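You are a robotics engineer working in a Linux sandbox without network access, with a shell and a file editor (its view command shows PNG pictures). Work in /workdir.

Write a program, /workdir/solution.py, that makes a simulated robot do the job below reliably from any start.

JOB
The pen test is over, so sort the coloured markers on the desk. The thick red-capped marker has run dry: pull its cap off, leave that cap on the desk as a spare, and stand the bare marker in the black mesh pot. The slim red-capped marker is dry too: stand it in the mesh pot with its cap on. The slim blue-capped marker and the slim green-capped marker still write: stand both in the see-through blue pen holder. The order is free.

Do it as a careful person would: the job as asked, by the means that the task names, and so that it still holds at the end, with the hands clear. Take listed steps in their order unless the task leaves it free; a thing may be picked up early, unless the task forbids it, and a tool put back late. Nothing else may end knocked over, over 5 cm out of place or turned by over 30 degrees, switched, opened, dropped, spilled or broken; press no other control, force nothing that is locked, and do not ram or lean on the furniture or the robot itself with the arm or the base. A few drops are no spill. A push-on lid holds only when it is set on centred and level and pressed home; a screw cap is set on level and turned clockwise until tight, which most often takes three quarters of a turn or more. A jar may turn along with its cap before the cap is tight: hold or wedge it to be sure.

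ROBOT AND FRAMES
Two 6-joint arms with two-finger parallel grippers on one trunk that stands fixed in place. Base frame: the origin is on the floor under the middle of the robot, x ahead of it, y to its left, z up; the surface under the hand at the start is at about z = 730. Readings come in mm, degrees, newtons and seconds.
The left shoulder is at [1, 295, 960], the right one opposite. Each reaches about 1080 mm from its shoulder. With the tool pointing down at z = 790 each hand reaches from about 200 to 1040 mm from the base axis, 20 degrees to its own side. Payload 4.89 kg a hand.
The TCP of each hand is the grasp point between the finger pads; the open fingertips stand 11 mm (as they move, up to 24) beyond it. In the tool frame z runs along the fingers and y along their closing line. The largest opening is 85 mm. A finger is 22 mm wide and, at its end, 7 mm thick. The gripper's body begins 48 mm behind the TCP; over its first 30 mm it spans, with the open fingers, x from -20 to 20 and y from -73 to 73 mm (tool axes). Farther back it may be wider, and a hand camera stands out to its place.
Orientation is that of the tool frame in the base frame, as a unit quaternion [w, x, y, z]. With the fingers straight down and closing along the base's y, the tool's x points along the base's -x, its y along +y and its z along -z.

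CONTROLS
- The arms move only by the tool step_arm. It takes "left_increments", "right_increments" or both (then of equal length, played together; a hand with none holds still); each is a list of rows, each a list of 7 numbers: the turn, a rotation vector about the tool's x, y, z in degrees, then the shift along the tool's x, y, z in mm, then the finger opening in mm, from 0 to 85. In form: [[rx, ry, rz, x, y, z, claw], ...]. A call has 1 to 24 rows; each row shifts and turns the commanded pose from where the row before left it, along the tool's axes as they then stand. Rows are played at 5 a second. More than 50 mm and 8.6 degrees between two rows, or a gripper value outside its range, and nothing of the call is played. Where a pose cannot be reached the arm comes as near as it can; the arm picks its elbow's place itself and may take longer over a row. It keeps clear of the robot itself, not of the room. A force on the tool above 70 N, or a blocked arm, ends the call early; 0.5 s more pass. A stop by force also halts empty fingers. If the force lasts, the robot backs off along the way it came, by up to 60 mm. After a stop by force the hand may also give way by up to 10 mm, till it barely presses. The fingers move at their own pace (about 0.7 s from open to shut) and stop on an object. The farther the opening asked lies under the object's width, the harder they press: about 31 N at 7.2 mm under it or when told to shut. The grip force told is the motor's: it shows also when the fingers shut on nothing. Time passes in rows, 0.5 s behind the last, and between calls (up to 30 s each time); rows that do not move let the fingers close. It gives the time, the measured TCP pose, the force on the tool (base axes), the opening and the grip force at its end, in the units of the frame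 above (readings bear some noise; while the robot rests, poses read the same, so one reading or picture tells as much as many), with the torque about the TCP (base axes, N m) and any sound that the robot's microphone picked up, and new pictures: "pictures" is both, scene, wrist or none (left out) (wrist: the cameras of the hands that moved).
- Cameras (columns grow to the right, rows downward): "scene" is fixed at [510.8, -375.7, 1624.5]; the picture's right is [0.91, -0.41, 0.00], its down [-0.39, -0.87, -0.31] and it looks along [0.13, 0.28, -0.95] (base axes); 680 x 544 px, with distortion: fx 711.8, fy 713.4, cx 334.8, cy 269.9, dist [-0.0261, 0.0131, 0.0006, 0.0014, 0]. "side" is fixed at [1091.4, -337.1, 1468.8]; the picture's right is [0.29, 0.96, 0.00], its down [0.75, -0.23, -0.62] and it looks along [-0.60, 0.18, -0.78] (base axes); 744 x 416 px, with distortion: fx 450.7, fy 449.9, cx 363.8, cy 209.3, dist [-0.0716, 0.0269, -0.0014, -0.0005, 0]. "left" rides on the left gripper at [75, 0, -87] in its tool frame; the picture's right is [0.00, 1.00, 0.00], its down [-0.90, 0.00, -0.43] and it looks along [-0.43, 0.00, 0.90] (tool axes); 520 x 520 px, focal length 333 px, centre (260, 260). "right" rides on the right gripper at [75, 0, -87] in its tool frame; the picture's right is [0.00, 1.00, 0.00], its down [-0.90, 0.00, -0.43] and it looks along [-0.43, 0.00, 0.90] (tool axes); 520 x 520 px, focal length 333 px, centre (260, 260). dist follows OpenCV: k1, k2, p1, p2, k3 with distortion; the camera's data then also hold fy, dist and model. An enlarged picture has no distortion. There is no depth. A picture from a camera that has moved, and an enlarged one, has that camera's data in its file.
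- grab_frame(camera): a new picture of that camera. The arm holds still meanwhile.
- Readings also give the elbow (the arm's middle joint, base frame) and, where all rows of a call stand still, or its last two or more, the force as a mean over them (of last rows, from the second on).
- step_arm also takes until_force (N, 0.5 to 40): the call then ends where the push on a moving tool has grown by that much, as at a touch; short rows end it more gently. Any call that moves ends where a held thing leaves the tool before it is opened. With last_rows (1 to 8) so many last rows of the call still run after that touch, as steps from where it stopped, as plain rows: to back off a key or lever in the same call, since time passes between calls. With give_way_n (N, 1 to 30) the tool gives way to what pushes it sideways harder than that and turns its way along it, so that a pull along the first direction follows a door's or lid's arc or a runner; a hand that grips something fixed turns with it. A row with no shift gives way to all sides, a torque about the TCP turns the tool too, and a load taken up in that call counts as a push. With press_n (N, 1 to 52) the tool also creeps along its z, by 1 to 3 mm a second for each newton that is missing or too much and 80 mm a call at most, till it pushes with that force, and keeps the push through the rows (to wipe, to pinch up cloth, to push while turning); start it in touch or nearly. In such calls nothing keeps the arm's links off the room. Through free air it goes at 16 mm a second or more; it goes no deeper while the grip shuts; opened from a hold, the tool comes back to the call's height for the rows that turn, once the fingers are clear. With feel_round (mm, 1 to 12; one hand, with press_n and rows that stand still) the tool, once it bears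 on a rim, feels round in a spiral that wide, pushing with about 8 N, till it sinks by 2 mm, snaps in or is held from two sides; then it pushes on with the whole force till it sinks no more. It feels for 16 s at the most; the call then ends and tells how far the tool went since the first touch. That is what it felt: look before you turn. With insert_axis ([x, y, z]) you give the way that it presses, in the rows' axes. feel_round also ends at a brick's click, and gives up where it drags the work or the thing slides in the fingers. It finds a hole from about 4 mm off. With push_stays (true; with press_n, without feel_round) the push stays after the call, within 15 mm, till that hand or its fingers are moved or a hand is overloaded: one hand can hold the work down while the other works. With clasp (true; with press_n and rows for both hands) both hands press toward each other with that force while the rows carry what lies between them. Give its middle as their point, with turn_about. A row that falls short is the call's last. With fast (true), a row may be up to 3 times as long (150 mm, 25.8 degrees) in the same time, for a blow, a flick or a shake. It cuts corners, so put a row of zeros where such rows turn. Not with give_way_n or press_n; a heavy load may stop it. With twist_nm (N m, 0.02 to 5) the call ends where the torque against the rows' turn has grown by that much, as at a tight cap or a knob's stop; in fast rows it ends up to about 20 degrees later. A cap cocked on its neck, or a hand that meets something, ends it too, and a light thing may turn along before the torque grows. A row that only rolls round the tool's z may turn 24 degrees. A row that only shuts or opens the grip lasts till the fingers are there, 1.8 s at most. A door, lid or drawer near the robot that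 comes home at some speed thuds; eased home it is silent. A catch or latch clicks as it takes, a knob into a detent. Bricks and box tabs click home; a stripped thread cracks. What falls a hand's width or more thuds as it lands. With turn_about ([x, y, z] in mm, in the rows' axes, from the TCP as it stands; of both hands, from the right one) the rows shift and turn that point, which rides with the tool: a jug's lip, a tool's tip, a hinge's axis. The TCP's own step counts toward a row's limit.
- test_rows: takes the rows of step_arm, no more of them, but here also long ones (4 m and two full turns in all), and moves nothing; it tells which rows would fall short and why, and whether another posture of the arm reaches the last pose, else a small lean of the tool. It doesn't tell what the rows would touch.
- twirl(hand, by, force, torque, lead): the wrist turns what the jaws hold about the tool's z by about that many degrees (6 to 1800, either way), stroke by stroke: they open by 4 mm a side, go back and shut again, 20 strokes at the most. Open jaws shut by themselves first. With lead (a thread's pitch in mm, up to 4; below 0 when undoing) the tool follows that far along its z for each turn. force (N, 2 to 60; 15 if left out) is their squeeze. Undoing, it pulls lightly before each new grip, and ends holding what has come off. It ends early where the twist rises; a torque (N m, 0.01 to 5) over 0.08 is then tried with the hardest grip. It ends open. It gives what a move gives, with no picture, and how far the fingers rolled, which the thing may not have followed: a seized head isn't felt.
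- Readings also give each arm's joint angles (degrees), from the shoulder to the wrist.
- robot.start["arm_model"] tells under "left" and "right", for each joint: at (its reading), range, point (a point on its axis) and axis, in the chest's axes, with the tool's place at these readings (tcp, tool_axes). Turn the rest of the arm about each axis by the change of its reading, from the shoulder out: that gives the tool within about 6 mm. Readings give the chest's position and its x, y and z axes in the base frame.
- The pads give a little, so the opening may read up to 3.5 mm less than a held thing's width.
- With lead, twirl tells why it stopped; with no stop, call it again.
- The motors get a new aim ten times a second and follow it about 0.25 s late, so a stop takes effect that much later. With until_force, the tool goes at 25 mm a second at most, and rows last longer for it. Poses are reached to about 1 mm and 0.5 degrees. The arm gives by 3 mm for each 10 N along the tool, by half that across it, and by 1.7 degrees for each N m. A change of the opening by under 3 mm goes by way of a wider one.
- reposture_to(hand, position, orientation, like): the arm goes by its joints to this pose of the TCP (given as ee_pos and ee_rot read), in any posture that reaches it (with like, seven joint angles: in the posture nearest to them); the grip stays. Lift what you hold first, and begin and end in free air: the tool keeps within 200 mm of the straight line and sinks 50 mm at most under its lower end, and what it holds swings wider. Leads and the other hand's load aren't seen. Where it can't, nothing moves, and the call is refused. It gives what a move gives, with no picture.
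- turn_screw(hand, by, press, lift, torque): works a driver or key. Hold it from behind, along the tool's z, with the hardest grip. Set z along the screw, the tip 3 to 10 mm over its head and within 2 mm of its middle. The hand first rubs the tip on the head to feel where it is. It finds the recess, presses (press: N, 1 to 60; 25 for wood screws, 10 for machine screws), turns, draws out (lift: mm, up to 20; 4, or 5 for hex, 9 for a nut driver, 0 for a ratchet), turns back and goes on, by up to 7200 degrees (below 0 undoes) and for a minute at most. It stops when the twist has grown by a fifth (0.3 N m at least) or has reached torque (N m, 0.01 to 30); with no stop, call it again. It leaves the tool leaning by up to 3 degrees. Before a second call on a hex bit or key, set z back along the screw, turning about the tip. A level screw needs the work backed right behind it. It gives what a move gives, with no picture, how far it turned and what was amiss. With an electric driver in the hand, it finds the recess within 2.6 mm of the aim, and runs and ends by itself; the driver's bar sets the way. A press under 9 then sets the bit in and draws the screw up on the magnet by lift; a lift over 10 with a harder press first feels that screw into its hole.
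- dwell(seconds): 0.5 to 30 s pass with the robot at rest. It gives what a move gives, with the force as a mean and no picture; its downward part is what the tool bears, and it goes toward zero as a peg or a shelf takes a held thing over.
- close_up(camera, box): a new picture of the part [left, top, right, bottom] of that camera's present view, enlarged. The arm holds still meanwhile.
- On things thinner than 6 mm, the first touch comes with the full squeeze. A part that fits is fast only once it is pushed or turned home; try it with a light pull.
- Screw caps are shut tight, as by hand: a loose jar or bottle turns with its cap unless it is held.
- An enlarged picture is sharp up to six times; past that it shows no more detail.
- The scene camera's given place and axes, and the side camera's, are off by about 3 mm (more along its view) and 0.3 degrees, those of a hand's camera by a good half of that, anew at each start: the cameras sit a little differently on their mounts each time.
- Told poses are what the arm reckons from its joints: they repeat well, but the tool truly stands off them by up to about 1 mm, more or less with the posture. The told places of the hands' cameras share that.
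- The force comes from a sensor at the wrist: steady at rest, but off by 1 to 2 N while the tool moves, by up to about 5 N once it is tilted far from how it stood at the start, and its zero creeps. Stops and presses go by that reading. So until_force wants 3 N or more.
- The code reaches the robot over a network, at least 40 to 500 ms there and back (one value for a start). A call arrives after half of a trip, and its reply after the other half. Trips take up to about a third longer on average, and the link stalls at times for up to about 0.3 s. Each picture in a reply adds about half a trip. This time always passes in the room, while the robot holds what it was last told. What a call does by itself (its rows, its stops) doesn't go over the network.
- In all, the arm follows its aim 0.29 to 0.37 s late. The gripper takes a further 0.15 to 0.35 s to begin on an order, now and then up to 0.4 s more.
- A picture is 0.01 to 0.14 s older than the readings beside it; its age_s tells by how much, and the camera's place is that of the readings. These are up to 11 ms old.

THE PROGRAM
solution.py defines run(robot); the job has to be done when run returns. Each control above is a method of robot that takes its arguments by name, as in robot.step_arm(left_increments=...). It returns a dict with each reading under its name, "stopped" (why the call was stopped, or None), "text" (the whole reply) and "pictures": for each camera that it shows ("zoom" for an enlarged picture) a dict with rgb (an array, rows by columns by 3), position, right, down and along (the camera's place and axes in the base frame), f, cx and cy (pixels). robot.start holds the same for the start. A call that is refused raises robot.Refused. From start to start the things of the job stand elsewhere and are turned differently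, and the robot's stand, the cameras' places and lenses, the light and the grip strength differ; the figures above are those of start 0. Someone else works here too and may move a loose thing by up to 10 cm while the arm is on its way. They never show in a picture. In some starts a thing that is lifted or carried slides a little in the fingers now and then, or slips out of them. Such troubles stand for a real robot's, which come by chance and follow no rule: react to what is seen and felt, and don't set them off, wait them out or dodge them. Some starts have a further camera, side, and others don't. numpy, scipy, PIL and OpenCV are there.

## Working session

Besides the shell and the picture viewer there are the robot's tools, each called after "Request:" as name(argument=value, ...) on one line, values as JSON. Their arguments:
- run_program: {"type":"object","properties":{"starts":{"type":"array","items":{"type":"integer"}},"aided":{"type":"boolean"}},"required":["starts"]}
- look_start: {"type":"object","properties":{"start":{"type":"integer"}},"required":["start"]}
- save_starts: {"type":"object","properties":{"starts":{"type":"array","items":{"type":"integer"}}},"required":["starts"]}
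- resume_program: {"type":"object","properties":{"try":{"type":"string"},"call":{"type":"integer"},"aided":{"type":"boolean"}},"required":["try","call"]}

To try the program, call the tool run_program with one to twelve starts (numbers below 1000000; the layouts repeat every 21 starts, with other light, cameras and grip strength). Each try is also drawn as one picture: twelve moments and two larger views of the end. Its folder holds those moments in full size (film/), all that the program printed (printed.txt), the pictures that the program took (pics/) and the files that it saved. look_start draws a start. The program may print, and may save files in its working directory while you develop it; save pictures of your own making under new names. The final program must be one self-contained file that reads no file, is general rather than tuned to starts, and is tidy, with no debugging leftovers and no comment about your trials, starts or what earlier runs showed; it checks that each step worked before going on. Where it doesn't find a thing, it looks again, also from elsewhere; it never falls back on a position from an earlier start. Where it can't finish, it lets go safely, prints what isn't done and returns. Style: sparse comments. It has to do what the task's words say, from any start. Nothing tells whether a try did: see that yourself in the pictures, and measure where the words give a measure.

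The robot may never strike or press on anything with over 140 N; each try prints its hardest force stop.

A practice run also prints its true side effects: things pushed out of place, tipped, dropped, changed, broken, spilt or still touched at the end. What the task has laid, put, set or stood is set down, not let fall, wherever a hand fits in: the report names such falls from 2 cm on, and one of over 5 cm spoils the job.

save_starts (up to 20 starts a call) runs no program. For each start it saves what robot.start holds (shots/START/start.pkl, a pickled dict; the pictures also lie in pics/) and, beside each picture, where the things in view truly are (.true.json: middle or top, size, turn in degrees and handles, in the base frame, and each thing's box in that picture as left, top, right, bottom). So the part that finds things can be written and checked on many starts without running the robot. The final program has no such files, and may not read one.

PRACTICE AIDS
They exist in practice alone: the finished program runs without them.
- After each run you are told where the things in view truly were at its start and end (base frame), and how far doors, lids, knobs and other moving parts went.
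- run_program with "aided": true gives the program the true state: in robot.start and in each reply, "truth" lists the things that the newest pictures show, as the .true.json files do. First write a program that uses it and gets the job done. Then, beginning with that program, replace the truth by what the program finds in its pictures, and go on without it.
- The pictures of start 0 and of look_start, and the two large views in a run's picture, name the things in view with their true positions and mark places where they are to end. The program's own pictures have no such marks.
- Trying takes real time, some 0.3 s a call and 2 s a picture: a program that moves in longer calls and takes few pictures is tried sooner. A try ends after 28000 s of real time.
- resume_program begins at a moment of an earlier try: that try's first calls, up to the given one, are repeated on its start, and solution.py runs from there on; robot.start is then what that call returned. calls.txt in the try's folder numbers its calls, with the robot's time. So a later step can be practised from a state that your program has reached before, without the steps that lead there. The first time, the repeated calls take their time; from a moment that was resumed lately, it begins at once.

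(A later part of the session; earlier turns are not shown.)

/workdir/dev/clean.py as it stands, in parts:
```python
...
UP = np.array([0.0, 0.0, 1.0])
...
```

Request:
run_program(starts=[102,103,104,105,106,107,108,109,110,111,112,114])

```text
start 102: the program ran to its end; ended at 472 s after 244 calls; force stops 0; side effects: none; picture: runs/011_start102/film.png
truly, at the start (base frame, mm): red ink slim permanent marker middle [696.0, -200.0, 737.0], turned -90.0 degrees; reject pot top [682.0, -115.0, 734.0], turned -133.0 degrees; green ink slim permanent marker middle [606.0, -217.0, 737.0], turned -90.0 degrees; pen holder top [849.0, -185.0, 734.0], turned -180.0 degrees; blue ink slim permanent marker middle [676.0, -380.0, 737.0], turned -90.0 degrees; red ink permanent marker middle [675.0, -22.0, 738.0], turned -91.0 degrees; desk top top [720.0, 71.0, 730.0], turned -180.0 degrees; refillable permanent marker cap middle [668.0, 64.0, 738.0], turned 117.0 degrees; black ink refillable permanent marker middle [714.0, 87.0, 738.0], turned 117.0 degrees; mesh pen pot middle [682.0, -115.0, 779.0], turned -133.0 degrees; permanent marker cap middle [727.0, -23.0, 738.0], turned -91.0 degrees; rubber stamp middle [690.0, 220.0, 769.0], turned -160.0 degrees; fineliner cap middle [844.0, -82.0, 736.0], turned 29.0 degrees; slim permanent marker cap middle [859.0, -57.0, 737.0], turned 28.0 degrees; slim whiteboard marker cap middle [893.0, -14.0, 737.0], turned 20.0 degrees; slim permanent marker cap middle [657.0, -218.0, 737.0], turned -90.0 degrees
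truly, at the end (base frame, mm): red ink slim permanent marker middle [690.0, -135.0, 797.0], turned 53.0 degrees; reject pot top [682.0, -115.0, 734.0], turned -133.0 degrees; green ink slim permanent marker middle [872.0, -188.0, 799.0], turned -30.0 degrees; pen holder top [849.0, -185.0, 734.0], turned 180.0 degrees; blue ink slim permanent marker middle [853.0, -161.0, 799.0], turned -75.0 degrees; red ink permanent marker middle [680.0, -115.0, 798.0], turned -43.0 degrees; desk top top [720.0, 71.0, 730.0], turned -180.0 degrees; slim permanent marker cap middle [691.0, -135.0, 849.0], turned 53.0 degrees; rubber stamp middle [690.0, 220.0, 769.0], turned -160.0 degrees; permanent marker cap middle [569.0, 60.0, 738.0], turned -30.0 degrees; refillable permanent marker cap middle [668.0, 64.0, 738.0], turned 117.0 degrees; mesh pen pot middle [682.0, -115.0, 779.0], turned -133.0 degrees; ink pad middle [700.0, 360.0, 738.0], turned -180.0 degrees; black ink refillable permanent marker middle [714.0, 87.0, 738.0], turned 117.0 degrees; slim permanent marker cap middle [853.0, -162.0, 850.0], turned -75.0 degrees; slim permanent marker cap middle [873.0, -189.0, 850.0], turned -30.0 degrees
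truly, parts that move: click pen button slides from 0 (shut) to 8 (open) mm: -0 at the start, -0 to -0 on the way, -0 at the end
Looking again: the slim blue marker left the fingers

start 103: the program ran to its end; ended at 327 s after 201 calls; force stops 0; side effects: none; picture: runs/011_start103/film.png
truly, at the start (base frame, mm): red ink slim permanent marker middle [696.0, -250.0, 737.0], turned -90.0 degrees; reject pot top [858.0, 35.0, 734.0], turned 171.0 degrees; green ink slim permanent marker middle [606.0, -267.0, 737.0], turned -90.0 degrees; pen holder top [849.0, -235.0, 734.0], turned -180.0 degrees; blue ink slim permanent marker middle [676.0, -430.0, 737.0], turned -90.0 degrees; red ink permanent marker middle [675.0, -72.0, 738.0], turned -91.0 degrees; desk top top [720.0, 21.0, 730.0], turned -180.0 degrees; rubber stamp middle [690.0, 170.0, 769.0], turned -160.0 degrees; slim permanent marker cap middle [727.0, -431.0, 737.0], turned -90.0 degrees; refillable permanent marker cap middle [668.0, 14.0, 738.0], turned 117.0 degrees; slim permanent marker cap middle [657.0, -268.0, 737.0], turned -90.0 degrees; black ink refillable permanent marker middle [714.0, 37.0, 738.0], turned 117.0 degrees; ink pad middle [700.0, 310.0, 738.0], turned -180.0 degrees; permanent marker cap middle [727.0, -73.0, 738.0], turned -91.0 degrees; slim permanent marker cap middle [747.0, -251.0, 736.0], turned -90.0 degrees; curled top note middle [837.0, -371.0, 759.0], its own corners [[880.0, -366.0, 790.0], [796.0, -387.0, 790.0], [799.0, -395.0, 736.0], [882.0, -375.0, 736.0]], 37% lying open
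truly, at the end (base frame, mm): red ink slim permanent marker middle [841.0, 20.0, 797.0], turned -22.0 degrees; reject pot top [858.0, 35.0, 734.0], turned 171.0 degrees; green ink slim permanent marker middle [874.0, -238.0, 799.0], turned -75.0 degrees; pen holder top [849.0, -235.0, 734.0], turned 180.0 degrees; blue ink slim permanent marker middle [851.0, -211.0, 799.0], turned -119.0 degrees; red ink permanent marker middle [877.0, 40.0, 798.0], turned -42.0 degrees; desk top top [720.0, 21.0, 730.0], turned -180.0 degrees; rubber stamp middle [690.0, 170.0, 769.0], turned -160.0 degrees; permanent marker cap middle [599.0, 61.0, 738.0], turned -31.0 degrees; ink pad middle [700.0, 310.0, 738.0], turned -180.0 degrees; slim permanent marker cap middle [851.0, -212.0, 850.0], turned -119.0 degrees; refillable permanent marker cap middle [668.0, 14.0, 738.0], turned 117.0 degrees; marker refill pot middle [700.0, 460.0, 765.0], turned -120.0 degrees; slim permanent marker cap middle [875.0, -239.0, 850.0], turned -75.0 degrees; black ink refillable permanent marker middle [714.0, 37.0, 738.0], turned 117.0 degrees; curled top note middle [837.0, -371.0, 759.0], its own corners [[880.0, -366.0, 790.0], [796.0, -387.0, 790.0], [799.0, -395.0, 736.0], [882.0, -375.0, 736.0]], 37% lying open
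truly, parts that move: click pen button slides from 0 (shut) to 8 (open) mm: -0 at the start, -0 to -0 on the way, -0 at the end

start 104: the program ran to its end; ended at 308 s after 201 calls; force stops 0; side effects: none; picture: runs/011_start104/film.png
truly, at the start (base frame, mm): red ink slim permanent marker middle [746.0, -250.0, 737.0], turned -90.0 degrees; reject pot top [639.0, -171.0, 734.0], turned -133.0 degrees; green ink slim permanent marker middle [656.0, -267.0, 737.0], turned -90.0 degrees; pen holder top [899.0, -235.0, 734.0], turned -180.0 degrees; blue ink slim permanent marker middle [726.0, -430.0, 737.0], turned -90.0 degrees; red ink permanent marker middle [725.0, -72.0, 738.0], turned -91.0 degrees; desk top top [770.0, 21.0, 730.0], turned -180.0 degrees; refillable permanent marker cap middle [718.0, 14.0, 738.0], turned 117.0 degrees; black ink refillable permanent marker middle [764.0, 37.0, 738.0], turned 117.0 degrees; mesh pen pot middle [639.0, -171.0, 779.0], turned -133.0 degrees; permanent marker cap middle [777.0, -73.0, 738.0], turned -91.0 degrees; rubber stamp middle [740.0, 170.0, 769.0], turned -160.0 degrees; slim permanent marker cap middle [707.0, -268.0, 737.0], turned -90.0 degrees; fineliner cap middle [894.0, -132.0, 736.0], turned 29.0 degrees; slim permanent marker cap middle [909.0, -107.0, 737.0], turned 28.0 degrees; slim permanent marker cap middle [797.0, -251.0, 736.0], turned -90.0 degrees
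truly, at the end (base frame, mm): red ink slim permanent marker middle [623.0, -181.0, 797.0], turned -159.0 degrees; reject pot top [639.0, -171.0, 734.0], turned -133.0 degrees; green ink slim permanent marker middle [925.0, -238.0, 799.0], turned -60.0 degrees; pen holder top [899.0, -235.0, 734.0], turned -180.0 degrees; blue ink slim permanent marker middle [903.0, -210.0, 799.0], turned -60.0 degrees; red ink permanent marker middle [657.0, -178.0, 798.0], turned -73.0 degrees; desk top top [770.0, 21.0, 730.0], turned -180.0 degrees; slim permanent marker cap middle [622.0, -181.0, 849.0], turned -159.0 degrees; mesh pen pot middle [639.0, -171.0, 779.0], turned -133.0 degrees; rubber stamp middle [740.0, 170.0, 769.0], turned -160.0 degrees; permanent marker cap middle [627.0, 32.0, 738.0], turned -29.0 degrees; ink pad middle [750.0, 310.0, 738.0], turned -180.0 degrees; refillable permanent marker cap middle [718.0, 14.0, 738.0], turned 117.0 degrees; marker refill pot middle [750.0, 460.0, 765.0], turned -120.0 degrees
truly, parts that move: click pen button slides from 0 (shut) to 8 (open) mm: -0 at the start, -0 to -0 on the way, -0 at the end

start 105: the program ran to its end; ended at 352 s after 219 calls; force stops 0; side effects: none; picture: runs/011_start105/film.png
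truly, at the start (base frame, mm): red ink slim permanent marker middle [696.0, -200.0, 737.0], turned -90.0 degrees; reject pot top [683.0, -102.0, 734.0], turned -69.0 degrees; green ink slim permanent marker middle [606.0, -217.0, 737.0], turned -90.0 degrees; pen holder top [849.0, -185.0, 734.0], turned -180.0 degrees; blue ink slim permanent marker middle [676.0, -380.0, 737.0], turned -90.0 degrees; red ink permanent marker middle [675.0, -22.0, 738.0], turned -91.0 degrees; desk top top [720.0, 71.0, 730.0], turned -180.0 degrees; refillable permanent marker cap middle [668.0, 64.0, 738.0], turned 117.0 degrees; rubber stamp middle [690.0, 220.0, 769.0], turned -160.0 degrees; black ink refillable permanent marker middle [714.0, 87.0, 738.0], turned 117.0 degrees; mesh pen pot middle [683.0, -102.0, 779.0], turned -69.0 degrees; permanent marker cap middle [727.0, -23.0, 738.0], turned -91.0 degrees; slim permanent marker cap middle [657.0, -218.0, 737.0], turned -90.0 degrees; slim permanent marker cap middle [727.0, -381.0, 737.0], turned -90.0 degrees; slim permanent marker cap middle [859.0, -57.0, 737.0], turned 28.0 degrees; fineliner cap middle [844.0, -82.0, 736.0], turned 29.0 degrees
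truly, at the end (base frame, mm): red ink slim permanent marker middle [666.0, -94.0, 797.0], turned -68.0 degrees; reject pot top [683.0, -102.0, 734.0], turned -69.0 degrees; green ink slim permanent marker middle [876.0, -186.0, 799.0], turned -60.0 degrees; pen holder top [849.0, -185.0, 734.0], turned 180.0 degrees; blue ink slim permanent marker middle [854.0, -160.0, 799.0], turned -61.0 degrees; red ink permanent marker middle [684.0, -106.0, 798.0], turned -72.0 degrees; desk top top [720.0, 71.0, 730.0], turned -180.0 degrees; slim permanent marker cap middle [667.0, -95.0, 849.0], turned -68.0 degrees; rubber stamp middle [690.0, 220.0, 769.0], turned -160.0 degrees; permanent marker cap middle [567.0, 63.0, 738.0], turned -29.0 degrees; refillable permanent marker cap middle [668.0, 64.0, 738.0], turned 117.0 degrees; ink pad middle [700.0, 360.0, 738.0], turned -180.0 degrees; mesh pen pot middle [683.0, -102.0, 779.0], turned -69.0 degrees; black ink refillable permanent marker middle [714.0, 87.0, 738.0], turned 117.0 degrees; slim permanent marker cap middle [854.0, -161.0, 850.0], turned -61.0 degrees; curled top note middle [837.0, -321.0, 759.0], its own corners [[880.0, -316.0, 790.0], [796.0, -337.0, 790.0], [799.0, -345.0, 736.0], [882.0, -325.0, 736.0]], 37% lying open
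truly, parts that move: click pen button slides from 0 (shut) to 8 (open) mm: -0 at the start, -0 to -0 on the way, -0 at the end

start 106: the program ran to its end; ended at 136 s after 109 calls; force stops 0; side effects: none; picture: runs/011_start106/film.png
truly, at the start (base frame, mm): red ink slim permanent marker middle [646.0, -250.0, 737.0], turned -90.0 degrees; reject pot top [493.0, -83.0, 734.0], turned 62.0 degrees; green ink slim permanent marker middle [556.0, -267.0, 737.0], turned -90.0 degrees; pen holder top [799.0, -235.0, 734.0], turned -180.0 degrees; blue ink slim permanent marker middle [626.0, -430.0, 737.0], turned -90.0 degrees; red ink permanent marker middle [625.0, -72.0, 738.0], turned -91.0 degrees; desk top top [670.0, 21.0, 730.0], turned -180.0 degrees; mesh pen pot middle [493.0, -83.0, 779.0], turned 62.0 degrees; refillable permanent marker cap middle [618.0, 14.0, 738.0], turned 117.0 degrees; black ink refillable permanent marker middle [664.0, 37.0, 738.0], turned 117.0 degrees; rubber stamp middle [640.0, 170.0, 769.0], turned -160.0 degrees; permanent marker cap middle [677.0, -73.0, 738.0], turned -91.0 degrees; slim permanent marker cap middle [677.0, -431.0, 737.0], turned -90.0 degrees; cupboard light switch middle [782.0, -637.0, 1272.0], turned to -7.0 degrees (shut -7.0, open 7.0); slim permanent marker cap middle [607.0, -268.0, 737.0], turned -90.0 degrees; slim permanent marker cap middle [809.0, -107.0, 737.0], turned 28.0 degrees
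truly, at the end (base frame, mm): red ink slim permanent marker middle [646.0, -250.0, 737.0], turned -90.0 degrees; reject pot top [493.0, -83.0, 734.0], turned 62.0 degrees; green ink slim permanent marker middle [556.0, -267.0, 737.0], turned -90.0 degrees; pen holder top [799.0, -235.0, 734.0], turned -180.0 degrees; blue ink slim permanent marker middle [626.0, -430.0, 737.0], turned -90.0 degrees; red ink permanent marker middle [488.0, 163.0, 738.0], turned -150.0 degrees; desk top top [670.0, 21.0, 730.0], turned -180.0 degrees; rubber stamp middle [640.0, 170.0, 769.0], turned -160.0 degrees; permanent marker cap middle [513.0, 117.0, 738.0], turned -150.0 degrees; slim permanent marker cap middle [607.0, -268.0, 737.0], turned -90.0 degrees; ink pad middle [650.0, 310.0, 738.0], turned -180.0 degrees; slim permanent marker cap middle [677.0, -431.0, 737.0], turned -90.0 degrees; mesh pen pot middle [493.0, -83.0, 779.0], turned 62.0 degrees; slim permanent marker cap middle [697.0, -251.0, 736.0], turned -90.0 degrees; marker refill pot middle [650.0, 460.0, 765.0], turned -120.0 degrees; refillable permanent marker cap middle [618.0, 14.0, 738.0], turned 117.0 degrees
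truly, parts that move: cupboard light switch turns from -7 (shut) to 7 (open) degrees: -7 at the start, -7 to -7 on the way, -7 at the end; click pen button slides from 0 (shut) to 8 (open) mm: -0 at the start, -0 to -0 on the way, -0 at the end
Looking again: the right hand fell short
Looking again: the right hand fell short
Looking again: the right hand fell short
Looking again: the right hand fell short
Looking again: the right hand fell short
Looking again: the right hand fell short
Looking again: the right hand fell short
Looking again: the right hand fell short
Looking again: the right hand fell short
Looking again: the right hand fell short
Looking again: the right hand fell short
Looking again: the right hand fell short
Looking again: the right hand fell short
Looking again: the right hand fell short
Looking again: the right hand fell short
Looking again: the right hand fell short
Looking again: the right hand fell short
Looking again: the right hand fell short
Looking again: the right hand fell short
Looking again: the right hand fell short
Looking again: the right hand fell short
Looking again: the right hand fell short
Looking again: the right hand fell short
Looking again: the right hand fell short
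Looking again: the right hand fell short
Looking again: the right hand fell short
Looking again: the right hand fell short
Looking again: the right hand fell short
Looking again: the right hand fell short
Looking again: the right hand fell short
Looking again: the right hand fell short
Looking again: the right hand fell short
Looking again: the right hand fell short
Looking again: the right hand fell short
Looking again: the right hand fell short
Looking again: the right hand fell short
Looking again: the right hand fell short
Looking again: the right hand fell short
Looking again: the right hand fell short
Not done: thick red marker
Not done: slim red marker
Not done: slim green marker
Not done: slim blue marker

start 107: the program ran to its end; ended at 358 s after 219 calls; force stops 0; side effects: none; picture: runs/011_start107/film.png
truly, at the start (base frame, mm): red ink slim permanent marker middle [746.0, -200.0, 737.0], turned -90.0 degrees; reject pot top [783.0, -120.0, 734.0], turned -76.0 degrees; green ink slim permanent marker middle [656.0, -217.0, 737.0], turned -90.0 degrees; pen holder top [899.0, -185.0, 734.0], turned -180.0 degrees; blue ink slim permanent marker middle [726.0, -380.0, 737.0], turned -90.0 degrees; red ink permanent marker middle [725.0, -22.0, 738.0], turned -91.0 degrees; desk top top [770.0, 71.0, 730.0], turned -180.0 degrees; refillable permanent marker cap middle [718.0, 64.0, 738.0], turned 117.0 degrees; black ink refillable permanent marker middle [764.0, 87.0, 738.0], turned 117.0 degrees; rubber stamp middle [740.0, 220.0, 769.0], turned -160.0 degrees; permanent marker cap middle [777.0, -23.0, 738.0], turned -91.0 degrees; mesh pen pot middle [783.0, -120.0, 779.0], turned -76.0 degrees; slim permanent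 marker cap middle [909.0, -57.0, 737.0], turned 28.0 degrees; fineliner cap middle [894.0, -82.0, 736.0], turned 29.0 degrees; slim permanent marker cap middle [707.0, -218.0, 737.0], turned -90.0 degrees; slim whiteboard marker cap middle [943.0, -14.0, 737.0], turned 20.0 degrees
truly, at the end (base frame, mm): red ink slim permanent marker middle [768.0, -136.0, 797.0], turned -38.0 degrees; reject pot top [783.0, -120.0, 734.0], turned -77.0 degrees; green ink slim permanent marker middle [926.0, -190.0, 799.0], turned -75.0 degrees; pen holder top [899.0, -185.0, 734.0], turned -180.0 degrees; blue ink slim permanent marker middle [906.0, -160.0, 799.0], turned -76.0 degrees; red ink permanent marker middle [784.0, -120.0, 798.0], turned -72.0 degrees; desk top top [770.0, 71.0, 730.0], turned -180.0 degrees; permanent marker cap middle [627.0, 91.0, 738.0], turned -30.0 degrees; rubber stamp middle [740.0, 220.0, 769.0], turned -160.0 degrees; slim permanent marker cap middle [768.0, -136.0, 849.0], turned -38.0 degrees; refillable permanent marker cap middle [718.0, 64.0, 738.0], turned 117.0 degrees; ink pad middle [750.0, 360.0, 738.0], turned -180.0 degrees; black ink refillable permanent marker middle [764.0, 87.0, 738.0], turned 117.0 degrees; mesh pen pot middle [783.0, -120.0, 779.0], turned -77.0 degrees
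truly, parts that move: click pen button slides from 0 (shut) to 8 (open) mm: -0 at the start, -0 to -0 on the way, -0 at the end

start 108: the program ran to its end; ended at 347 s after 201 calls; force stops 0; side effects: none; picture: runs/011_start108/film.png
truly, at the start (base frame, mm): red ink slim permanent marker middle [745.0, -200.0, 737.0], turned -90.0 degrees; reject pot top [714.0, -112.0, 734.0], turned 138.0 degrees; green ink slim permanent marker middle [655.0, -218.0, 737.0], turned -90.0 degrees; pen holder top [899.0, -185.0, 734.0], turned 180.0 degrees; blue ink slim permanent marker middle [725.0, -380.0, 737.0], turned -90.0 degrees; red ink permanent marker middle [725.0, -22.0, 738.0], turned -91.0 degrees; desk top top [770.0, 71.0, 730.0], turned 180.0 degrees; refillable permanent marker cap middle [718.0, 64.0, 738.0], turned 117.0 degrees; mesh pen pot middle [714.0, -112.0, 779.0], turned 138.0 degrees; slim permanent marker cap middle [707.0, -218.0, 737.0], turned -90.0 degrees; slim permanent marker cap middle [776.0, -381.0, 737.0], turned -90.0 degrees; black ink refillable permanent marker middle [764.0, 87.0, 738.0], turned 117.0 degrees; rubber stamp middle [740.0, 220.0, 769.0], turned -160.0 degrees; permanent marker cap middle [777.0, -23.0, 738.0], turned -91.0 degrees; slim permanent marker cap middle [797.0, -201.0, 736.0], turned -90.0 degrees; curled top note middle [887.0, -322.0, 759.0], its own corners [[930.0, -317.0, 790.0], [846.0, -337.0, 790.0], [848.0, -346.0, 736.0], [932.0, -325.0, 736.0]], 37% lying open
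truly, at the end (base frame, mm): red ink slim permanent marker middle [697.0, -129.0, 797.0], turned -45.0 degrees; reject pot top [714.0, -112.0, 734.0], turned 138.0 degrees; green ink slim permanent marker middle [926.0, -188.0, 799.0], turned -75.0 degrees; pen holder top [899.0, -185.0, 734.0], turned 180.0 degrees; blue ink slim permanent marker middle [900.0, -211.0, 799.0], turned -75.0 degrees; red ink permanent marker middle [733.0, -117.0, 798.0], turned -74.0 degrees; desk top top [770.0, 71.0, 730.0], turned 180.0 degrees; slim permanent marker cap middle [698.0, -129.0, 849.0], turned -45.0 degrees; permanent marker cap middle [634.0, 91.0, 738.0], turned -33.0 degrees; rubber stamp middle [740.0, 220.0, 769.0], turned -160.0 degrees; mesh pen pot middle [714.0, -112.0, 779.0], turned 138.0 degrees; refillable permanent marker cap middle [718.0, 64.0, 738.0], turned 117.0 degrees; ink pad middle [750.0, 360.0, 738.0], turned 180.0 degrees; black ink refillable permanent marker middle [764.0, 87.0, 738.0], turned 117.0 degrees
truly, parts that move: click pen button slides from 0 (shut) to 8 (open) mm: -0 at the start, -0 to -0 on the way, -0 at the end

start 109: the program ran to its end; ended at 336 s after 219 calls; force stops 0; side effects: none; picture: runs/011_start109/film.png
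truly, at the start (base frame, mm): red ink slim permanent marker middle [746.0, -200.0, 737.0], turned -90.0 degrees; reject pot top [767.0, -118.0, 734.0], turned -162.0 degrees; green ink slim permanent marker middle [656.0, -217.0, 737.0], turned -90.0 degrees; pen holder top [899.0, -185.0, 734.0], turned -180.0 degrees; blue ink slim permanent marker middle [726.0, -380.0, 737.0], turned -90.0 degrees; red ink permanent marker middle [725.0, -22.0, 738.0], turned -91.0 degrees; desk top top [770.0, 71.0, 730.0], turned -180.0 degrees; refillable permanent marker cap middle [718.0, 64.0, 738.0], turned 117.0 degrees; rubber stamp middle [740.0, 220.0, 769.0], turned -160.0 degrees; black ink refillable permanent marker middle [764.0, 87.0, 738.0], turned 117.0 degrees; slim permanent marker cap middle [707.0, -218.0, 737.0], turned -90.0 degrees; permanent marker cap middle [777.0, -23.0, 738.0], turned -91.0 degrees; mesh pen pot middle [767.0, -118.0, 779.0], turned -162.0 degrees; slim permanent marker cap middle [777.0, -381.0, 737.0], turned -90.0 degrees; ink pad middle [750.0, 360.0, 738.0], turned -180.0 degrees; slim permanent marker cap middle [797.0, -201.0, 736.0], turned -90.0 degrees
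truly, at the end (base frame, mm): red ink slim permanent marker middle [745.0, -121.0, 797.0], turned -69.0 degrees; reject pot top [767.0, -118.0, 734.0], turned -162.0 degrees; green ink slim permanent marker middle [925.0, -189.0, 799.0], turned -75.0 degrees; pen holder top [899.0, -185.0, 734.0], turned 180.0 degrees; blue ink slim permanent marker middle [905.0, -162.0, 799.0], turned -76.0 degrees; red ink permanent marker middle [767.0, -120.0, 798.0], turned -45.0 degrees; desk top top [770.0, 71.0, 730.0], turned -180.0 degrees; permanent marker cap middle [628.0, 87.0, 738.0], turned -30.0 degrees; slim permanent marker cap middle [745.0, -121.0, 849.0], turned -69.0 degrees; rubber stamp middle [740.0, 220.0, 769.0], turned -160.0 degrees; refillable permanent marker cap middle [718.0, 64.0, 738.0], turned 117.0 degrees; ink pad middle [750.0, 360.0, 738.0], turned -180.0 degrees; black ink refillable permanent marker middle [764.0, 87.0, 738.0], turned 117.0 degrees; mesh pen pot middle [767.0, -118.0, 779.0], turned -162.0 degrees
truly, parts that move: click pen button slides from 0 (shut) to 8 (open) mm: -0 at the start, -0 to -0 on the way, -0 at the end

start 110: the program ran to its end; ended at 295 s after 183 calls; force stops 0; side effects: none; picture: runs/011_start110/film.png
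truly, at the start (base frame, mm): red ink slim permanent marker middle [646.0, -200.0, 737.0], turned -90.0 degrees; reject pot top [800.0, 134.0, 734.0], turned 19.0 degrees; green ink slim permanent marker middle [556.0, -217.0, 737.0], turned -90.0 degrees; pen holder top [799.0, -185.0, 734.0], turned -180.0 degrees; blue ink slim permanent marker middle [626.0, -380.0, 737.0], turned -90.0 degrees; red ink permanent marker middle [625.0, -22.0, 738.0], turned -91.0 degrees; desk top top [670.0, 71.0, 730.0], turned -180.0 degrees; slim permanent marker cap middle [607.0, -218.0, 737.0], turned -90.0 degrees; slim permanent marker cap middle [677.0, -381.0, 737.0], turned -90.0 degrees; refillable permanent marker cap middle [618.0, 64.0, 738.0], turned 117.0 degrees; black ink refillable permanent marker middle [664.0, 87.0, 738.0], turned 117.0 degrees; slim permanent marker cap middle [697.0, -201.0, 736.0], turned -90.0 degrees; rubber stamp middle [640.0, 220.0, 769.0], turned -160.0 degrees; permanent marker cap middle [677.0, -23.0, 738.0], turned -91.0 degrees; curled top note middle [787.0, -321.0, 759.0], its own corners [[830.0, -316.0, 790.0], [746.0, -337.0, 790.0], [749.0, -345.0, 736.0], [832.0, -325.0, 736.0]], 37% lying open; click pen middle [780.0, -312.0, 740.0], turned 104.0 degrees
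truly, at the end (base frame, mm): red ink slim permanent marker middle [795.0, 114.0, 797.0], turned 7.0 degrees; reject pot top [800.0, 134.0, 734.0], turned 19.0 degrees; green ink slim permanent marker middle [827.0, -189.0, 799.0], turned -74.0 degrees; pen holder top [799.0, -185.0, 734.0], turned 180.0 degrees; blue ink slim permanent marker middle [804.0, -161.0, 799.0], turned -74.0 degrees; red ink permanent marker middle [800.0, 133.0, 798.0], turned -74.0 degrees; desk top top [670.0, 71.0, 730.0], turned -180.0 degrees; rubber stamp middle [640.0, 220.0, 769.0], turned -160.0 degrees; slim permanent marker cap middle [796.0, 115.0, 849.0], turned 7.0 degrees; ink pad middle [650.0, 360.0, 738.0], turned -180.0 degrees; refillable permanent marker cap middle [618.0, 64.0, 738.0], turned 117.0 degrees; black ink refillable permanent marker middle [664.0, 87.0, 738.0], turned 117.0 degrees; slim permanent marker cap middle [804.0, -162.0, 850.0], turned -74.0 degrees; slim permanent marker cap middle [827.0, -190.0, 850.0], turned -74.0 degrees; curled top note middle [787.0, -321.0, 759.0], its own corners [[830.0, -316.0, 790.0], [746.0, -337.0, 790.0], [749.0, -345.0, 736.0], [832.0, -325.0, 736.0]], 37% lying open; click pen middle [780.0, -312.0, 740.0], turned 104.0 degrees
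truly, parts that move: click pen button slides from 0 (shut) to 8 (open) mm: -0 at the start, -0 to -0 on the way, -0 at the end

start 111: the program ran to its end; ended at 306 s after 183 calls; force stops 0; side effects: none; picture: runs/011_start111/film.png
truly, at the start (base frame, mm): red ink slim permanent marker middle [696.0, -200.0, 737.0], turned -90.0 degrees; reject pot top [665.0, -126.0, 734.0], turned -102.0 degrees; green ink slim permanent marker middle [606.0, -217.0, 737.0], turned -90.0 degrees; pen holder top [968.0, -341.0, 734.0], turned 149.0 degrees; blue ink slim permanent marker middle [676.0, -380.0, 737.0], turned -90.0 degrees; red ink permanent marker middle [675.0, -22.0, 738.0], turned -91.0 degrees; desk top top [720.0, 71.0, 730.0], turned -180.0 degrees; refillable permanent marker cap middle [668.0, 64.0, 738.0], turned 117.0 degrees; black ink refillable permanent marker middle [714.0, 87.0, 738.0], turned 117.0 degrees; rubber stamp middle [690.0, 220.0, 769.0], turned -160.0 degrees; permanent marker cap middle [727.0, -23.0, 738.0], turned -91.0 degrees; mesh pen pot middle [665.0, -126.0, 779.0], turned -102.0 degrees; slim permanent marker cap middle [859.0, -57.0, 737.0], turned 28.0 degrees; slim whiteboard marker cap middle [893.0, -14.0, 737.0], turned 20.0 degrees; block of packing slips middle [840.0, 275.0, 735.0], turned -172.0 degrees; slim permanent marker cap middle [657.0, -218.0, 737.0], turned -90.0 degrees
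truly, at the end (base frame, mm): red ink slim permanent marker middle [657.0, -107.0, 797.0], turned -138.0 degrees; reject pot top [665.0, -126.0, 734.0], turned -102.0 degrees; green ink slim permanent marker middle [988.0, -356.0, 799.0], turned -120.0 degrees; pen holder top [968.0, -341.0, 734.0], turned 149.0 degrees; blue ink slim permanent marker middle [986.0, -321.0, 799.0], turned -120.0 degrees; red ink permanent marker middle [665.0, -130.0, 798.0], turned -69.0 degrees; desk top top [720.0, 71.0, 730.0], turned -180.0 degrees; slim permanent marker cap middle [656.0, -108.0, 849.0], turned -138.0 degrees; rubber stamp middle [690.0, 220.0, 769.0], turned -160.0 degrees; permanent marker cap middle [569.0, 60.0, 738.0], turned -29.0 degrees; mesh pen pot middle [665.0, -126.0, 779.0], turned -102.0 degrees; refillable permanent marker cap middle [668.0, 64.0, 738.0], turned 117.0 degrees; ink pad middle [700.0, 360.0, 738.0], turned -180.0 degrees; black ink refillable permanent marker middle [714.0, 87.0, 738.0], turned 117.0 degrees; curled top note middle [837.0, -321.0, 759.0], its own corners [[880.0, -316.0, 790.0], [796.0, -337.0, 790.0], [799.0, -345.0, 736.0], [882.0, -325.0, 736.0]], 37% lying open; marker refill pot middle [700.0, 510.0, 765.0], turned -120.0 degrees
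truly, parts that move: click pen button slides from 0 (shut) to 8 (open) mm: -0 at the start, -0 to -0 on the way, -0 at the end; desk light switch turns from -7 (shut) to 7 (open) degrees: 7 at the start, 7 to 7 on the way, 7 at the end

start 112: the program ran to its end; ended at 363 s after 219 calls; force stops 0; side effects: none; picture: runs/011_start112/film.png
truly, at the start (base frame, mm): red ink slim permanent marker middle [696.0, -200.0, 737.0], turned -90.0 degrees; reject pot top [700.0, -122.0, 734.0], turned 81.0 degrees; green ink slim permanent marker middle [606.0, -217.0, 737.0], turned -90.0 degrees; pen holder top [849.0, -185.0, 734.0], turned -180.0 degrees; blue ink slim permanent marker middle [676.0, -380.0, 737.0], turned -90.0 degrees; red ink permanent marker middle [675.0, -22.0, 738.0], turned -91.0 degrees; desk top top [720.0, 71.0, 730.0], turned -180.0 degrees; refillable permanent marker cap middle [668.0, 64.0, 738.0], turned 117.0 degrees; black ink refillable permanent marker middle [714.0, 87.0, 738.0], turned 117.0 degrees; rubber stamp middle [690.0, 220.0, 769.0], turned -160.0 degrees; permanent marker cap middle [727.0, -23.0, 738.0], turned -91.0 degrees; mesh pen pot middle [700.0, -122.0, 779.0], turned 81.0 degrees; slim permanent marker cap middle [859.0, -57.0, 737.0], turned 28.0 degrees; fineliner cap middle [844.0, -82.0, 736.0], turned 29.0 degrees; slim permanent marker cap middle [727.0, -381.0, 737.0], turned -90.0 degrees; slim whiteboard marker cap middle [893.0, -14.0, 737.0], turned 20.0 degrees
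truly, at the end (base frame, mm): red ink slim permanent marker middle [679.0, -125.0, 797.0], turned -54.0 degrees; reject pot top [700.0, -122.0, 734.0], turned 81.0 degrees; green ink slim permanent marker middle [877.0, -191.0, 799.0], turned -60.0 degrees; pen holder top [849.0, -185.0, 734.0], turned -180.0 degrees; blue ink slim permanent marker middle [853.0, -162.0, 799.0], turned -61.0 degrees; red ink permanent marker middle [700.0, -125.0, 798.0], turned -42.0 degrees; desk top top [720.0, 71.0, 730.0], turned -180.0 degrees; slim permanent marker cap middle [679.0, -126.0, 849.0], turned -54.0 degrees; permanent marker cap middle [597.0, 122.0, 738.0], turned -30.0 degrees; rubber stamp middle [690.0, 220.0, 769.0], turned -160.0 degrees; refillable permanent marker cap middle [668.0, 64.0, 738.0], turned 117.0 degrees; ink pad middle [700.0, 360.0, 738.0], turned -180.0 degrees; mesh pen pot middle [700.0, -122.0, 779.0], turned 81.0 degrees; black ink refillable permanent marker middle [714.0, 87.0, 738.0], turned 117.0 degrees; slim permanent marker cap middle [853.0, -163.0, 850.0], turned -61.0 degrees; curled top note middle [837.0, -321.0, 759.0], its own corners [[880.0, -316.0, 790.0], [796.0, -337.0, 790.0], [799.0, -345.0, 736.0], [882.0, -325.0, 736.0]], 37% lying open
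truly, parts that move: click pen button slides from 0 (shut) to 8 (open) mm: -0 at the start, -0 to -0 on the way, -0 at the end

start 114: the program ran to its end; ended at 412 s after 219 calls; force stops 0; side effects: none; picture: runs/011_start114/film.png
truly, at the start (base frame, mm): red ink slim permanent marker middle [746.0, -250.0, 737.0], turned -90.0 degrees; reject pot top [767.0, -178.0, 734.0], turned -180.0 degrees; green ink slim permanent marker middle [656.0, -267.0, 737.0], turned -90.0 degrees; pen holder top [899.0, -235.0, 734.0], turned -180.0 degrees; blue ink slim permanent marker middle [726.0, -430.0, 737.0], turned -90.0 degrees; red ink permanent marker middle [725.0, -72.0, 738.0], turned -91.0 degrees; desk top top [770.0, 21.0, 730.0], turned -180.0 degrees; refillable permanent marker cap middle [718.0, 14.0, 738.0], turned 117.0 degrees; rubber stamp middle [740.0, 170.0, 769.0], turned -160.0 degrees; slim permanent marker cap middle [707.0, -268.0, 737.0], turned -90.0 degrees; black ink refillable permanent marker middle [764.0, 37.0, 738.0], turned 117.0 degrees; slim permanent marker cap middle [777.0, -431.0, 737.0], turned -90.0 degrees; permanent marker cap middle [777.0, -73.0, 738.0], turned -91.0 degrees; mesh pen pot middle [767.0, -178.0, 779.0], turned -180.0 degrees; slim permanent marker cap middle [797.0, -251.0, 736.0], turned -90.0 degrees
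truly, at the end (base frame, mm): red ink slim permanent marker middle [758.0, -177.0, 797.0], turned -53.0 degrees; reject pot top [767.0, -178.0, 734.0], turned -180.0 degrees; pen holder top [899.0, -235.0, 734.0], turned -180.0 degrees; blue ink slim permanent marker middle [901.0, -208.0, 799.0], turned -45.0 degrees; red ink permanent marker middle [786.0, -169.0, 798.0], turned -49.0 degrees; desk top top [770.0, 21.0, 730.0], turned -180.0 degrees; slim permanent marker cap middle [758.0, -177.0, 849.0], turned -53.0 degrees; permanent marker cap middle [626.0, -163.0, 738.0], turned -152.0 degrees; rubber stamp middle [740.0, 170.0, 769.0], turned -160.0 degrees; ink pad middle [750.0, 310.0, 738.0], turned -180.0 degrees; mesh pen pot middle [767.0, -178.0, 779.0], turned -180.0 degrees; refillable permanent marker cap middle [718.0, 14.0, 738.0], turned 117.0 degrees; marker refill pot middle [750.0, 460.0, 765.0], turned -120.0 degrees
truly, parts that move: click pen button slides from 0 (shut) to 8 (open) mm: -0 at the start, -0 to -0 on the way, -0 at the end
```

```bash
cd /workdir; ls runs/011_start106 | head; sed -n '48,82p' runs/011_start106/calls.txt | cut -c1-330; tail -3 runs/011_start106/calls.txt | cut -c1-400; ls runs/011_start114/film
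```

```text
calls.txt
film
film.png
pics
printed.txt
solution.py
48 72.0 s step_arm
49 72.9 s step_arm
50 73.9 s step_arm
51 74.9 s step_arm
52 75.9 s step_arm
53 76.8 s step_arm
54 77.8 s step_arm
55 78.8 s step_arm
56 79.8 s step_arm
57 80.8 s step_arm
58 81.8 s step_arm
59 82.7 s step_arm
60 83.7 s step_arm
61 84.7 s step_arm
62 85.6 s step_arm
63 86.6 s step_arm
64 87.5 s step_arm
65 88.5 s step_arm
66 89.5 s step_arm
67 90.5 s step_arm
68 91.5 s step_arm
69 92.4 s step_arm
70 93.4 s step_arm
71 94.4 s step_arm
72 95.3 s step_arm
73 96.3 s step_arm
74 97.2 s step_arm
75 98.2 s step_arm
76 99.2 s step_arm
77 100.1 s step_arm
78 101.1 s step_arm
79 102.1 s step_arm
80 103.1 s step_arm
81 104.0 s step_arm
82 105.0 s step_arm
107 129.6 s step_arm
108 130.6 s step_arm
109 135.4 s step_arm
00_0s.png
01_24s.png
02_49s.png
03_78s.png
04_105s.png
05_135s.png
06_171s.png
07_223s.png
08_274s.png
09_323s.png
10_373s.png
11_412s.png
```

View /workdir/runs/011_start106/film.png

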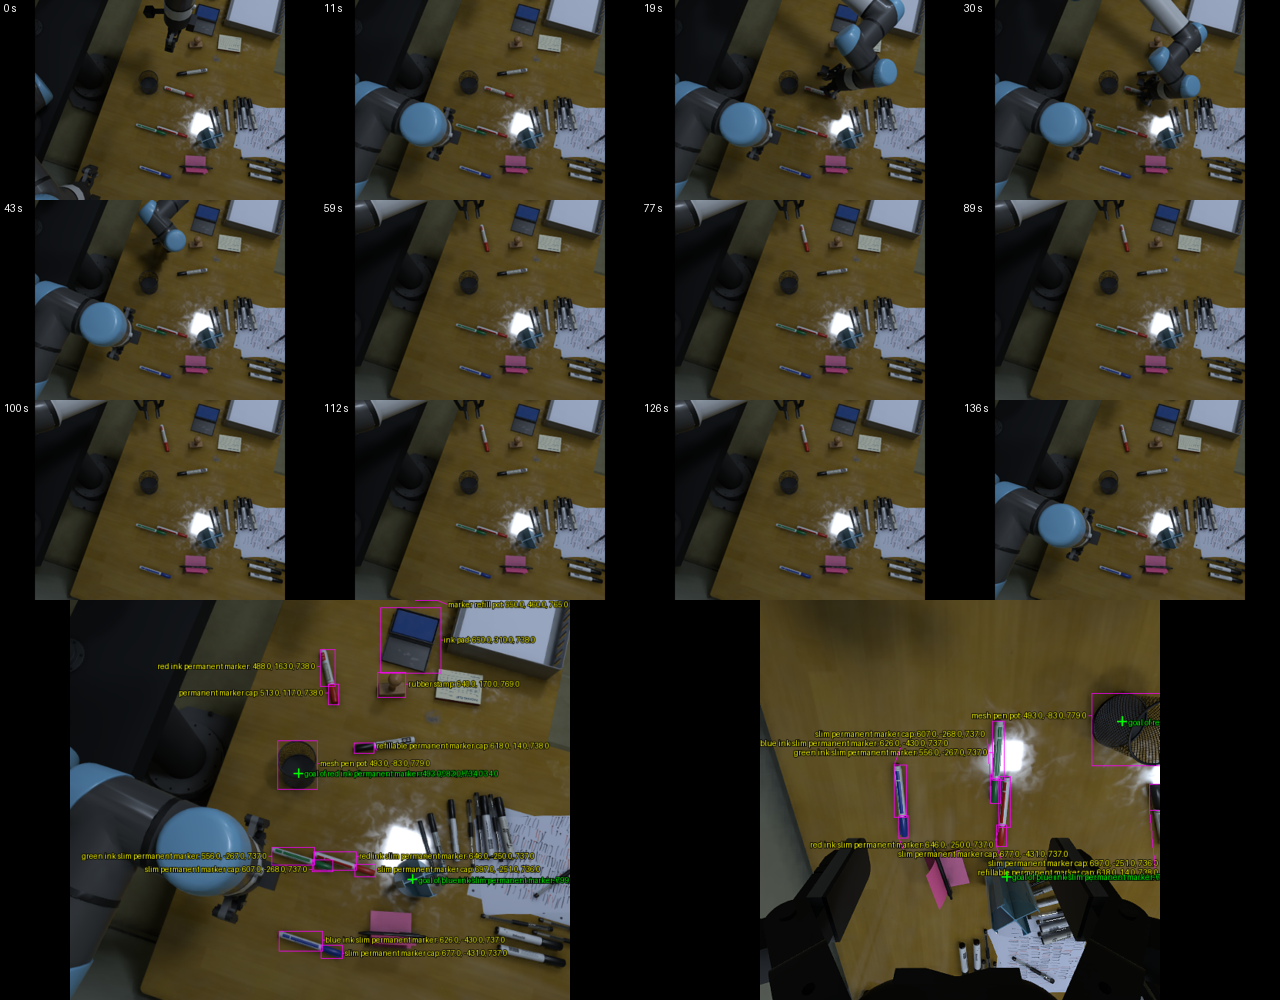

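View /workdir/runs/011_start114/film.png

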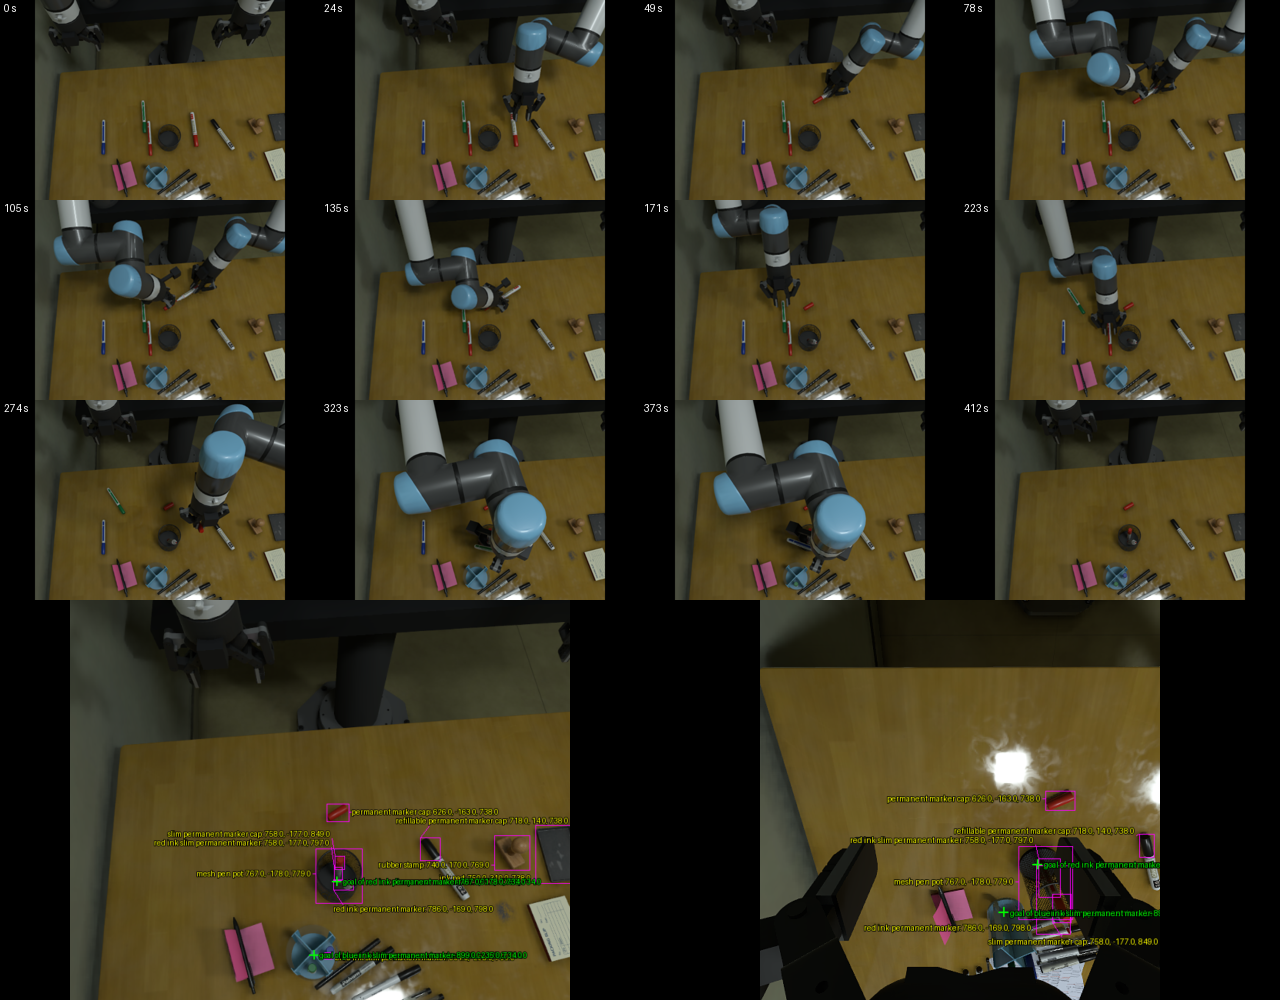

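```bash
cd /workdir; sed -n '18,40p' runs/011_start106/calls.txt | tr '\n' ';'; cat dev/clean.py > solution.py; cat >> solution.py <<'EOF'

def run(robot):
    np.set_printoptions(precision=1,suppress=True,linewidth=200)
    s=robot.start; print(s['text'])
    w,x,y,z=s['right_ee_rot']; a=Rotation.from_quat([x,y,z,w]).as_matrix()
    rows=[[0,0,0,*(20*UP@a),33]]*3
    print(robot.test_rows(right_increments=rows)['text'])
EOF
python3 - <<'EOF'
from PIL import Image
im=Image.open('/workdir/runs/011_start114/film/11_412s.png'); print(im.size)
w,h=im.size; im.crop((int(w*.38),int(h*.5),int(w*.66),h)).resize((int(w*.28*3),int(h*.5*3)),Image.LANCZOS).save('/workdir/dev/out.png')
EOF
```

```text
18 28.4 s step_arm;19 30.4 s step_arm;20 31.4 s step_arm;21 32.8 s step_arm;22 34.4 s step_arm;23 36.8 s step_arm;24 38.3 s step_arm;25 40.4 s step_arm;26 41.4 s step_arm;27 42.8 s step_arm;28 45.0 s step_arm;29 47.5 s step_arm;30 54.2 s step_arm;31 55.4 s step_arm;32 56.4 s step_arm;33 57.4 s step_arm;34 58.3 s step_arm;35 59.3 s step_arm;36 60.2 s step_arm;37 61.3 s step_arm;38 62.3 s step_arm;39 63.2 s step_arm;40 64.2 s step_arm;(640, 400)
```

View /workdir/dev/out.png

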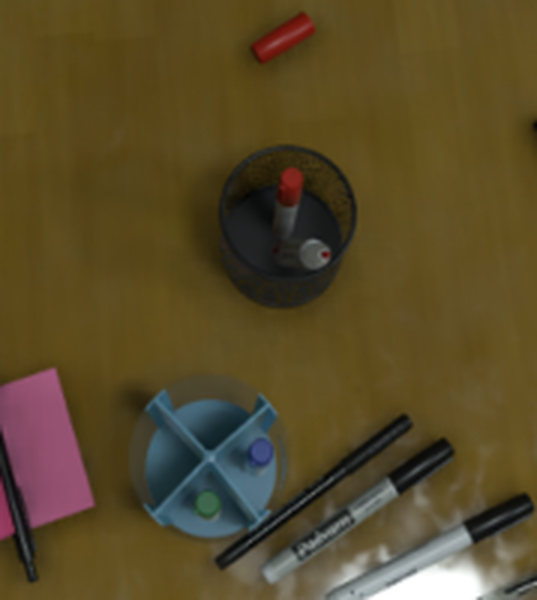

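Request:
resume_program(try="011_start106", call=30)

```text
start 106: the program ran to its end; ended at 55 s after 1 calls; force stops 0; side effects: none; picture: runs/012_start106/film.png
truly, at the start (base frame, mm): red ink slim permanent marker middle [646.0, -250.0, 737.0], turned -90.0 degrees; reject pot top [493.0, -83.0, 734.0], turned 62.0 degrees; green ink slim permanent marker middle [556.0, -267.0, 737.0], turned -90.0 degrees; pen holder top [799.0, -235.0, 734.0], turned -180.0 degrees; blue ink slim permanent marker middle [626.0, -430.0, 737.0], turned -90.0 degrees; red ink permanent marker middle [625.0, -72.0, 738.0], turned -91.0 degrees; desk top top [670.0, 21.0, 730.0], turned -180.0 degrees; mesh pen pot middle [493.0, -83.0, 779.0], turned 62.0 degrees; refillable permanent marker cap middle [618.0, 14.0, 738.0], turned 117.0 degrees; black ink refillable permanent marker middle [664.0, 37.0, 738.0], turned 117.0 degrees; rubber stamp middle [640.0, 170.0, 769.0], turned -160.0 degrees; permanent marker cap middle [677.0, -73.0, 738.0], turned -91.0 degrees; slim permanent marker cap middle [677.0, -431.0, 737.0], turned -90.0 degrees; cupboard light switch middle [782.0, -637.0, 1272.0], turned to -7.0 degrees (shut -7.0, open 7.0); slim permanent marker cap middle [607.0, -268.0, 737.0], turned -90.0 degrees; slim permanent marker cap middle [809.0, -107.0, 737.0], turned 28.0 degrees
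truly, at the end (base frame, mm): red ink slim permanent marker middle [646.0, -250.0, 737.0], turned -90.0 degrees; reject pot top [493.0, -83.0, 734.0], turned 62.0 degrees; green ink slim permanent marker middle [556.0, -267.0, 737.0], turned -90.0 degrees; pen holder top [799.0, -235.0, 734.0], turned -180.0 degrees; blue ink slim permanent marker middle [626.0, -430.0, 737.0], turned -90.0 degrees; red ink permanent marker middle [488.0, 163.0, 738.0], turned -150.0 degrees; desk top top [670.0, 21.0, 730.0], turned -180.0 degrees; permanent marker cap middle [513.0, 117.0, 738.0], turned -150.0 degrees; rubber stamp middle [640.0, 170.0, 769.0], turned -160.0 degrees; mesh pen pot middle [493.0, -83.0, 779.0], turned 62.0 degrees; refillable permanent marker cap middle [618.0, 14.0, 738.0], turned 117.0 degrees; black ink refillable permanent marker middle [664.0, 37.0, 738.0], turned 117.0 degrees; ink pad middle [650.0, 310.0, 738.0], turned -180.0 degrees; marker refill pot middle [650.0, 460.0, 765.0], turned -120.0 degrees; block of packing slips middle [790.0, 225.0, 735.0], turned -172.0 degrees
truly, parts that move: cupboard light switch turns from -7 (shut) to 7 (open) degrees: -7 at the start, -7 to -7 on the way, -7 at the end; click pen button slides from 0 (shut) to 8 (open) mm: -0 at the start, -0 to -0 on the way, -0 at the end
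clock: 54.2
left_ee_pos: [510.9, 240.3, 1049.0]
left_ee_rot: [-0.004, 0.0, 1.0, -0.002]
left_ft_force: [-0.4, -0.6, 0.4]
left_ft_torque: [0.1, -0.05, -0.02]
left_finger_gap: 85.2
left_gripper_force: 0.1
left_joint angles: [5.6, -1.7, 0.0, 105.5, 103.4, 89.8, 5.7]
left_elbow: [47.0, 414.0, 1385.2]
right_ee_pos: [431.9, 163.0, 909.0]
right_ee_rot: [0.31, 0.471, 0.807, -0.179]
right_ft_force: [-0.7, -0.8, -0.1]
right_ft_torque: [0.03, -0.1, 0.14]
right_finger_gap: 32.8
right_gripper_force: 0.0
right_joint angles: [58.1, 46.0, 0.0, 62.9, 85.7, 126.0, 126.3]
right_elbow: [215.0, -156.9, 1254.9]
right hand out of reach, approached as far as the arm can: row 16 (row 16: the arm would meet the other arm; short by 24.0 mm and 0.0 degrees)
right joints allow a turn about the tool's z of: [40.0, 0.0]
chest position: [0.2, 0.1, 960.0]
chest axes: [[1.0, 0.0001, -0.0001], [-0.0001, 1.0, -0.0001], [0.0001, 0.0001, 1.0]]
right hand would fall short: row 1, 2, 3 (row 1: the arm would meet the other arm; short by 20.0 mm and 0.0 degrees; another posture of the arm reaches the last pose)
```

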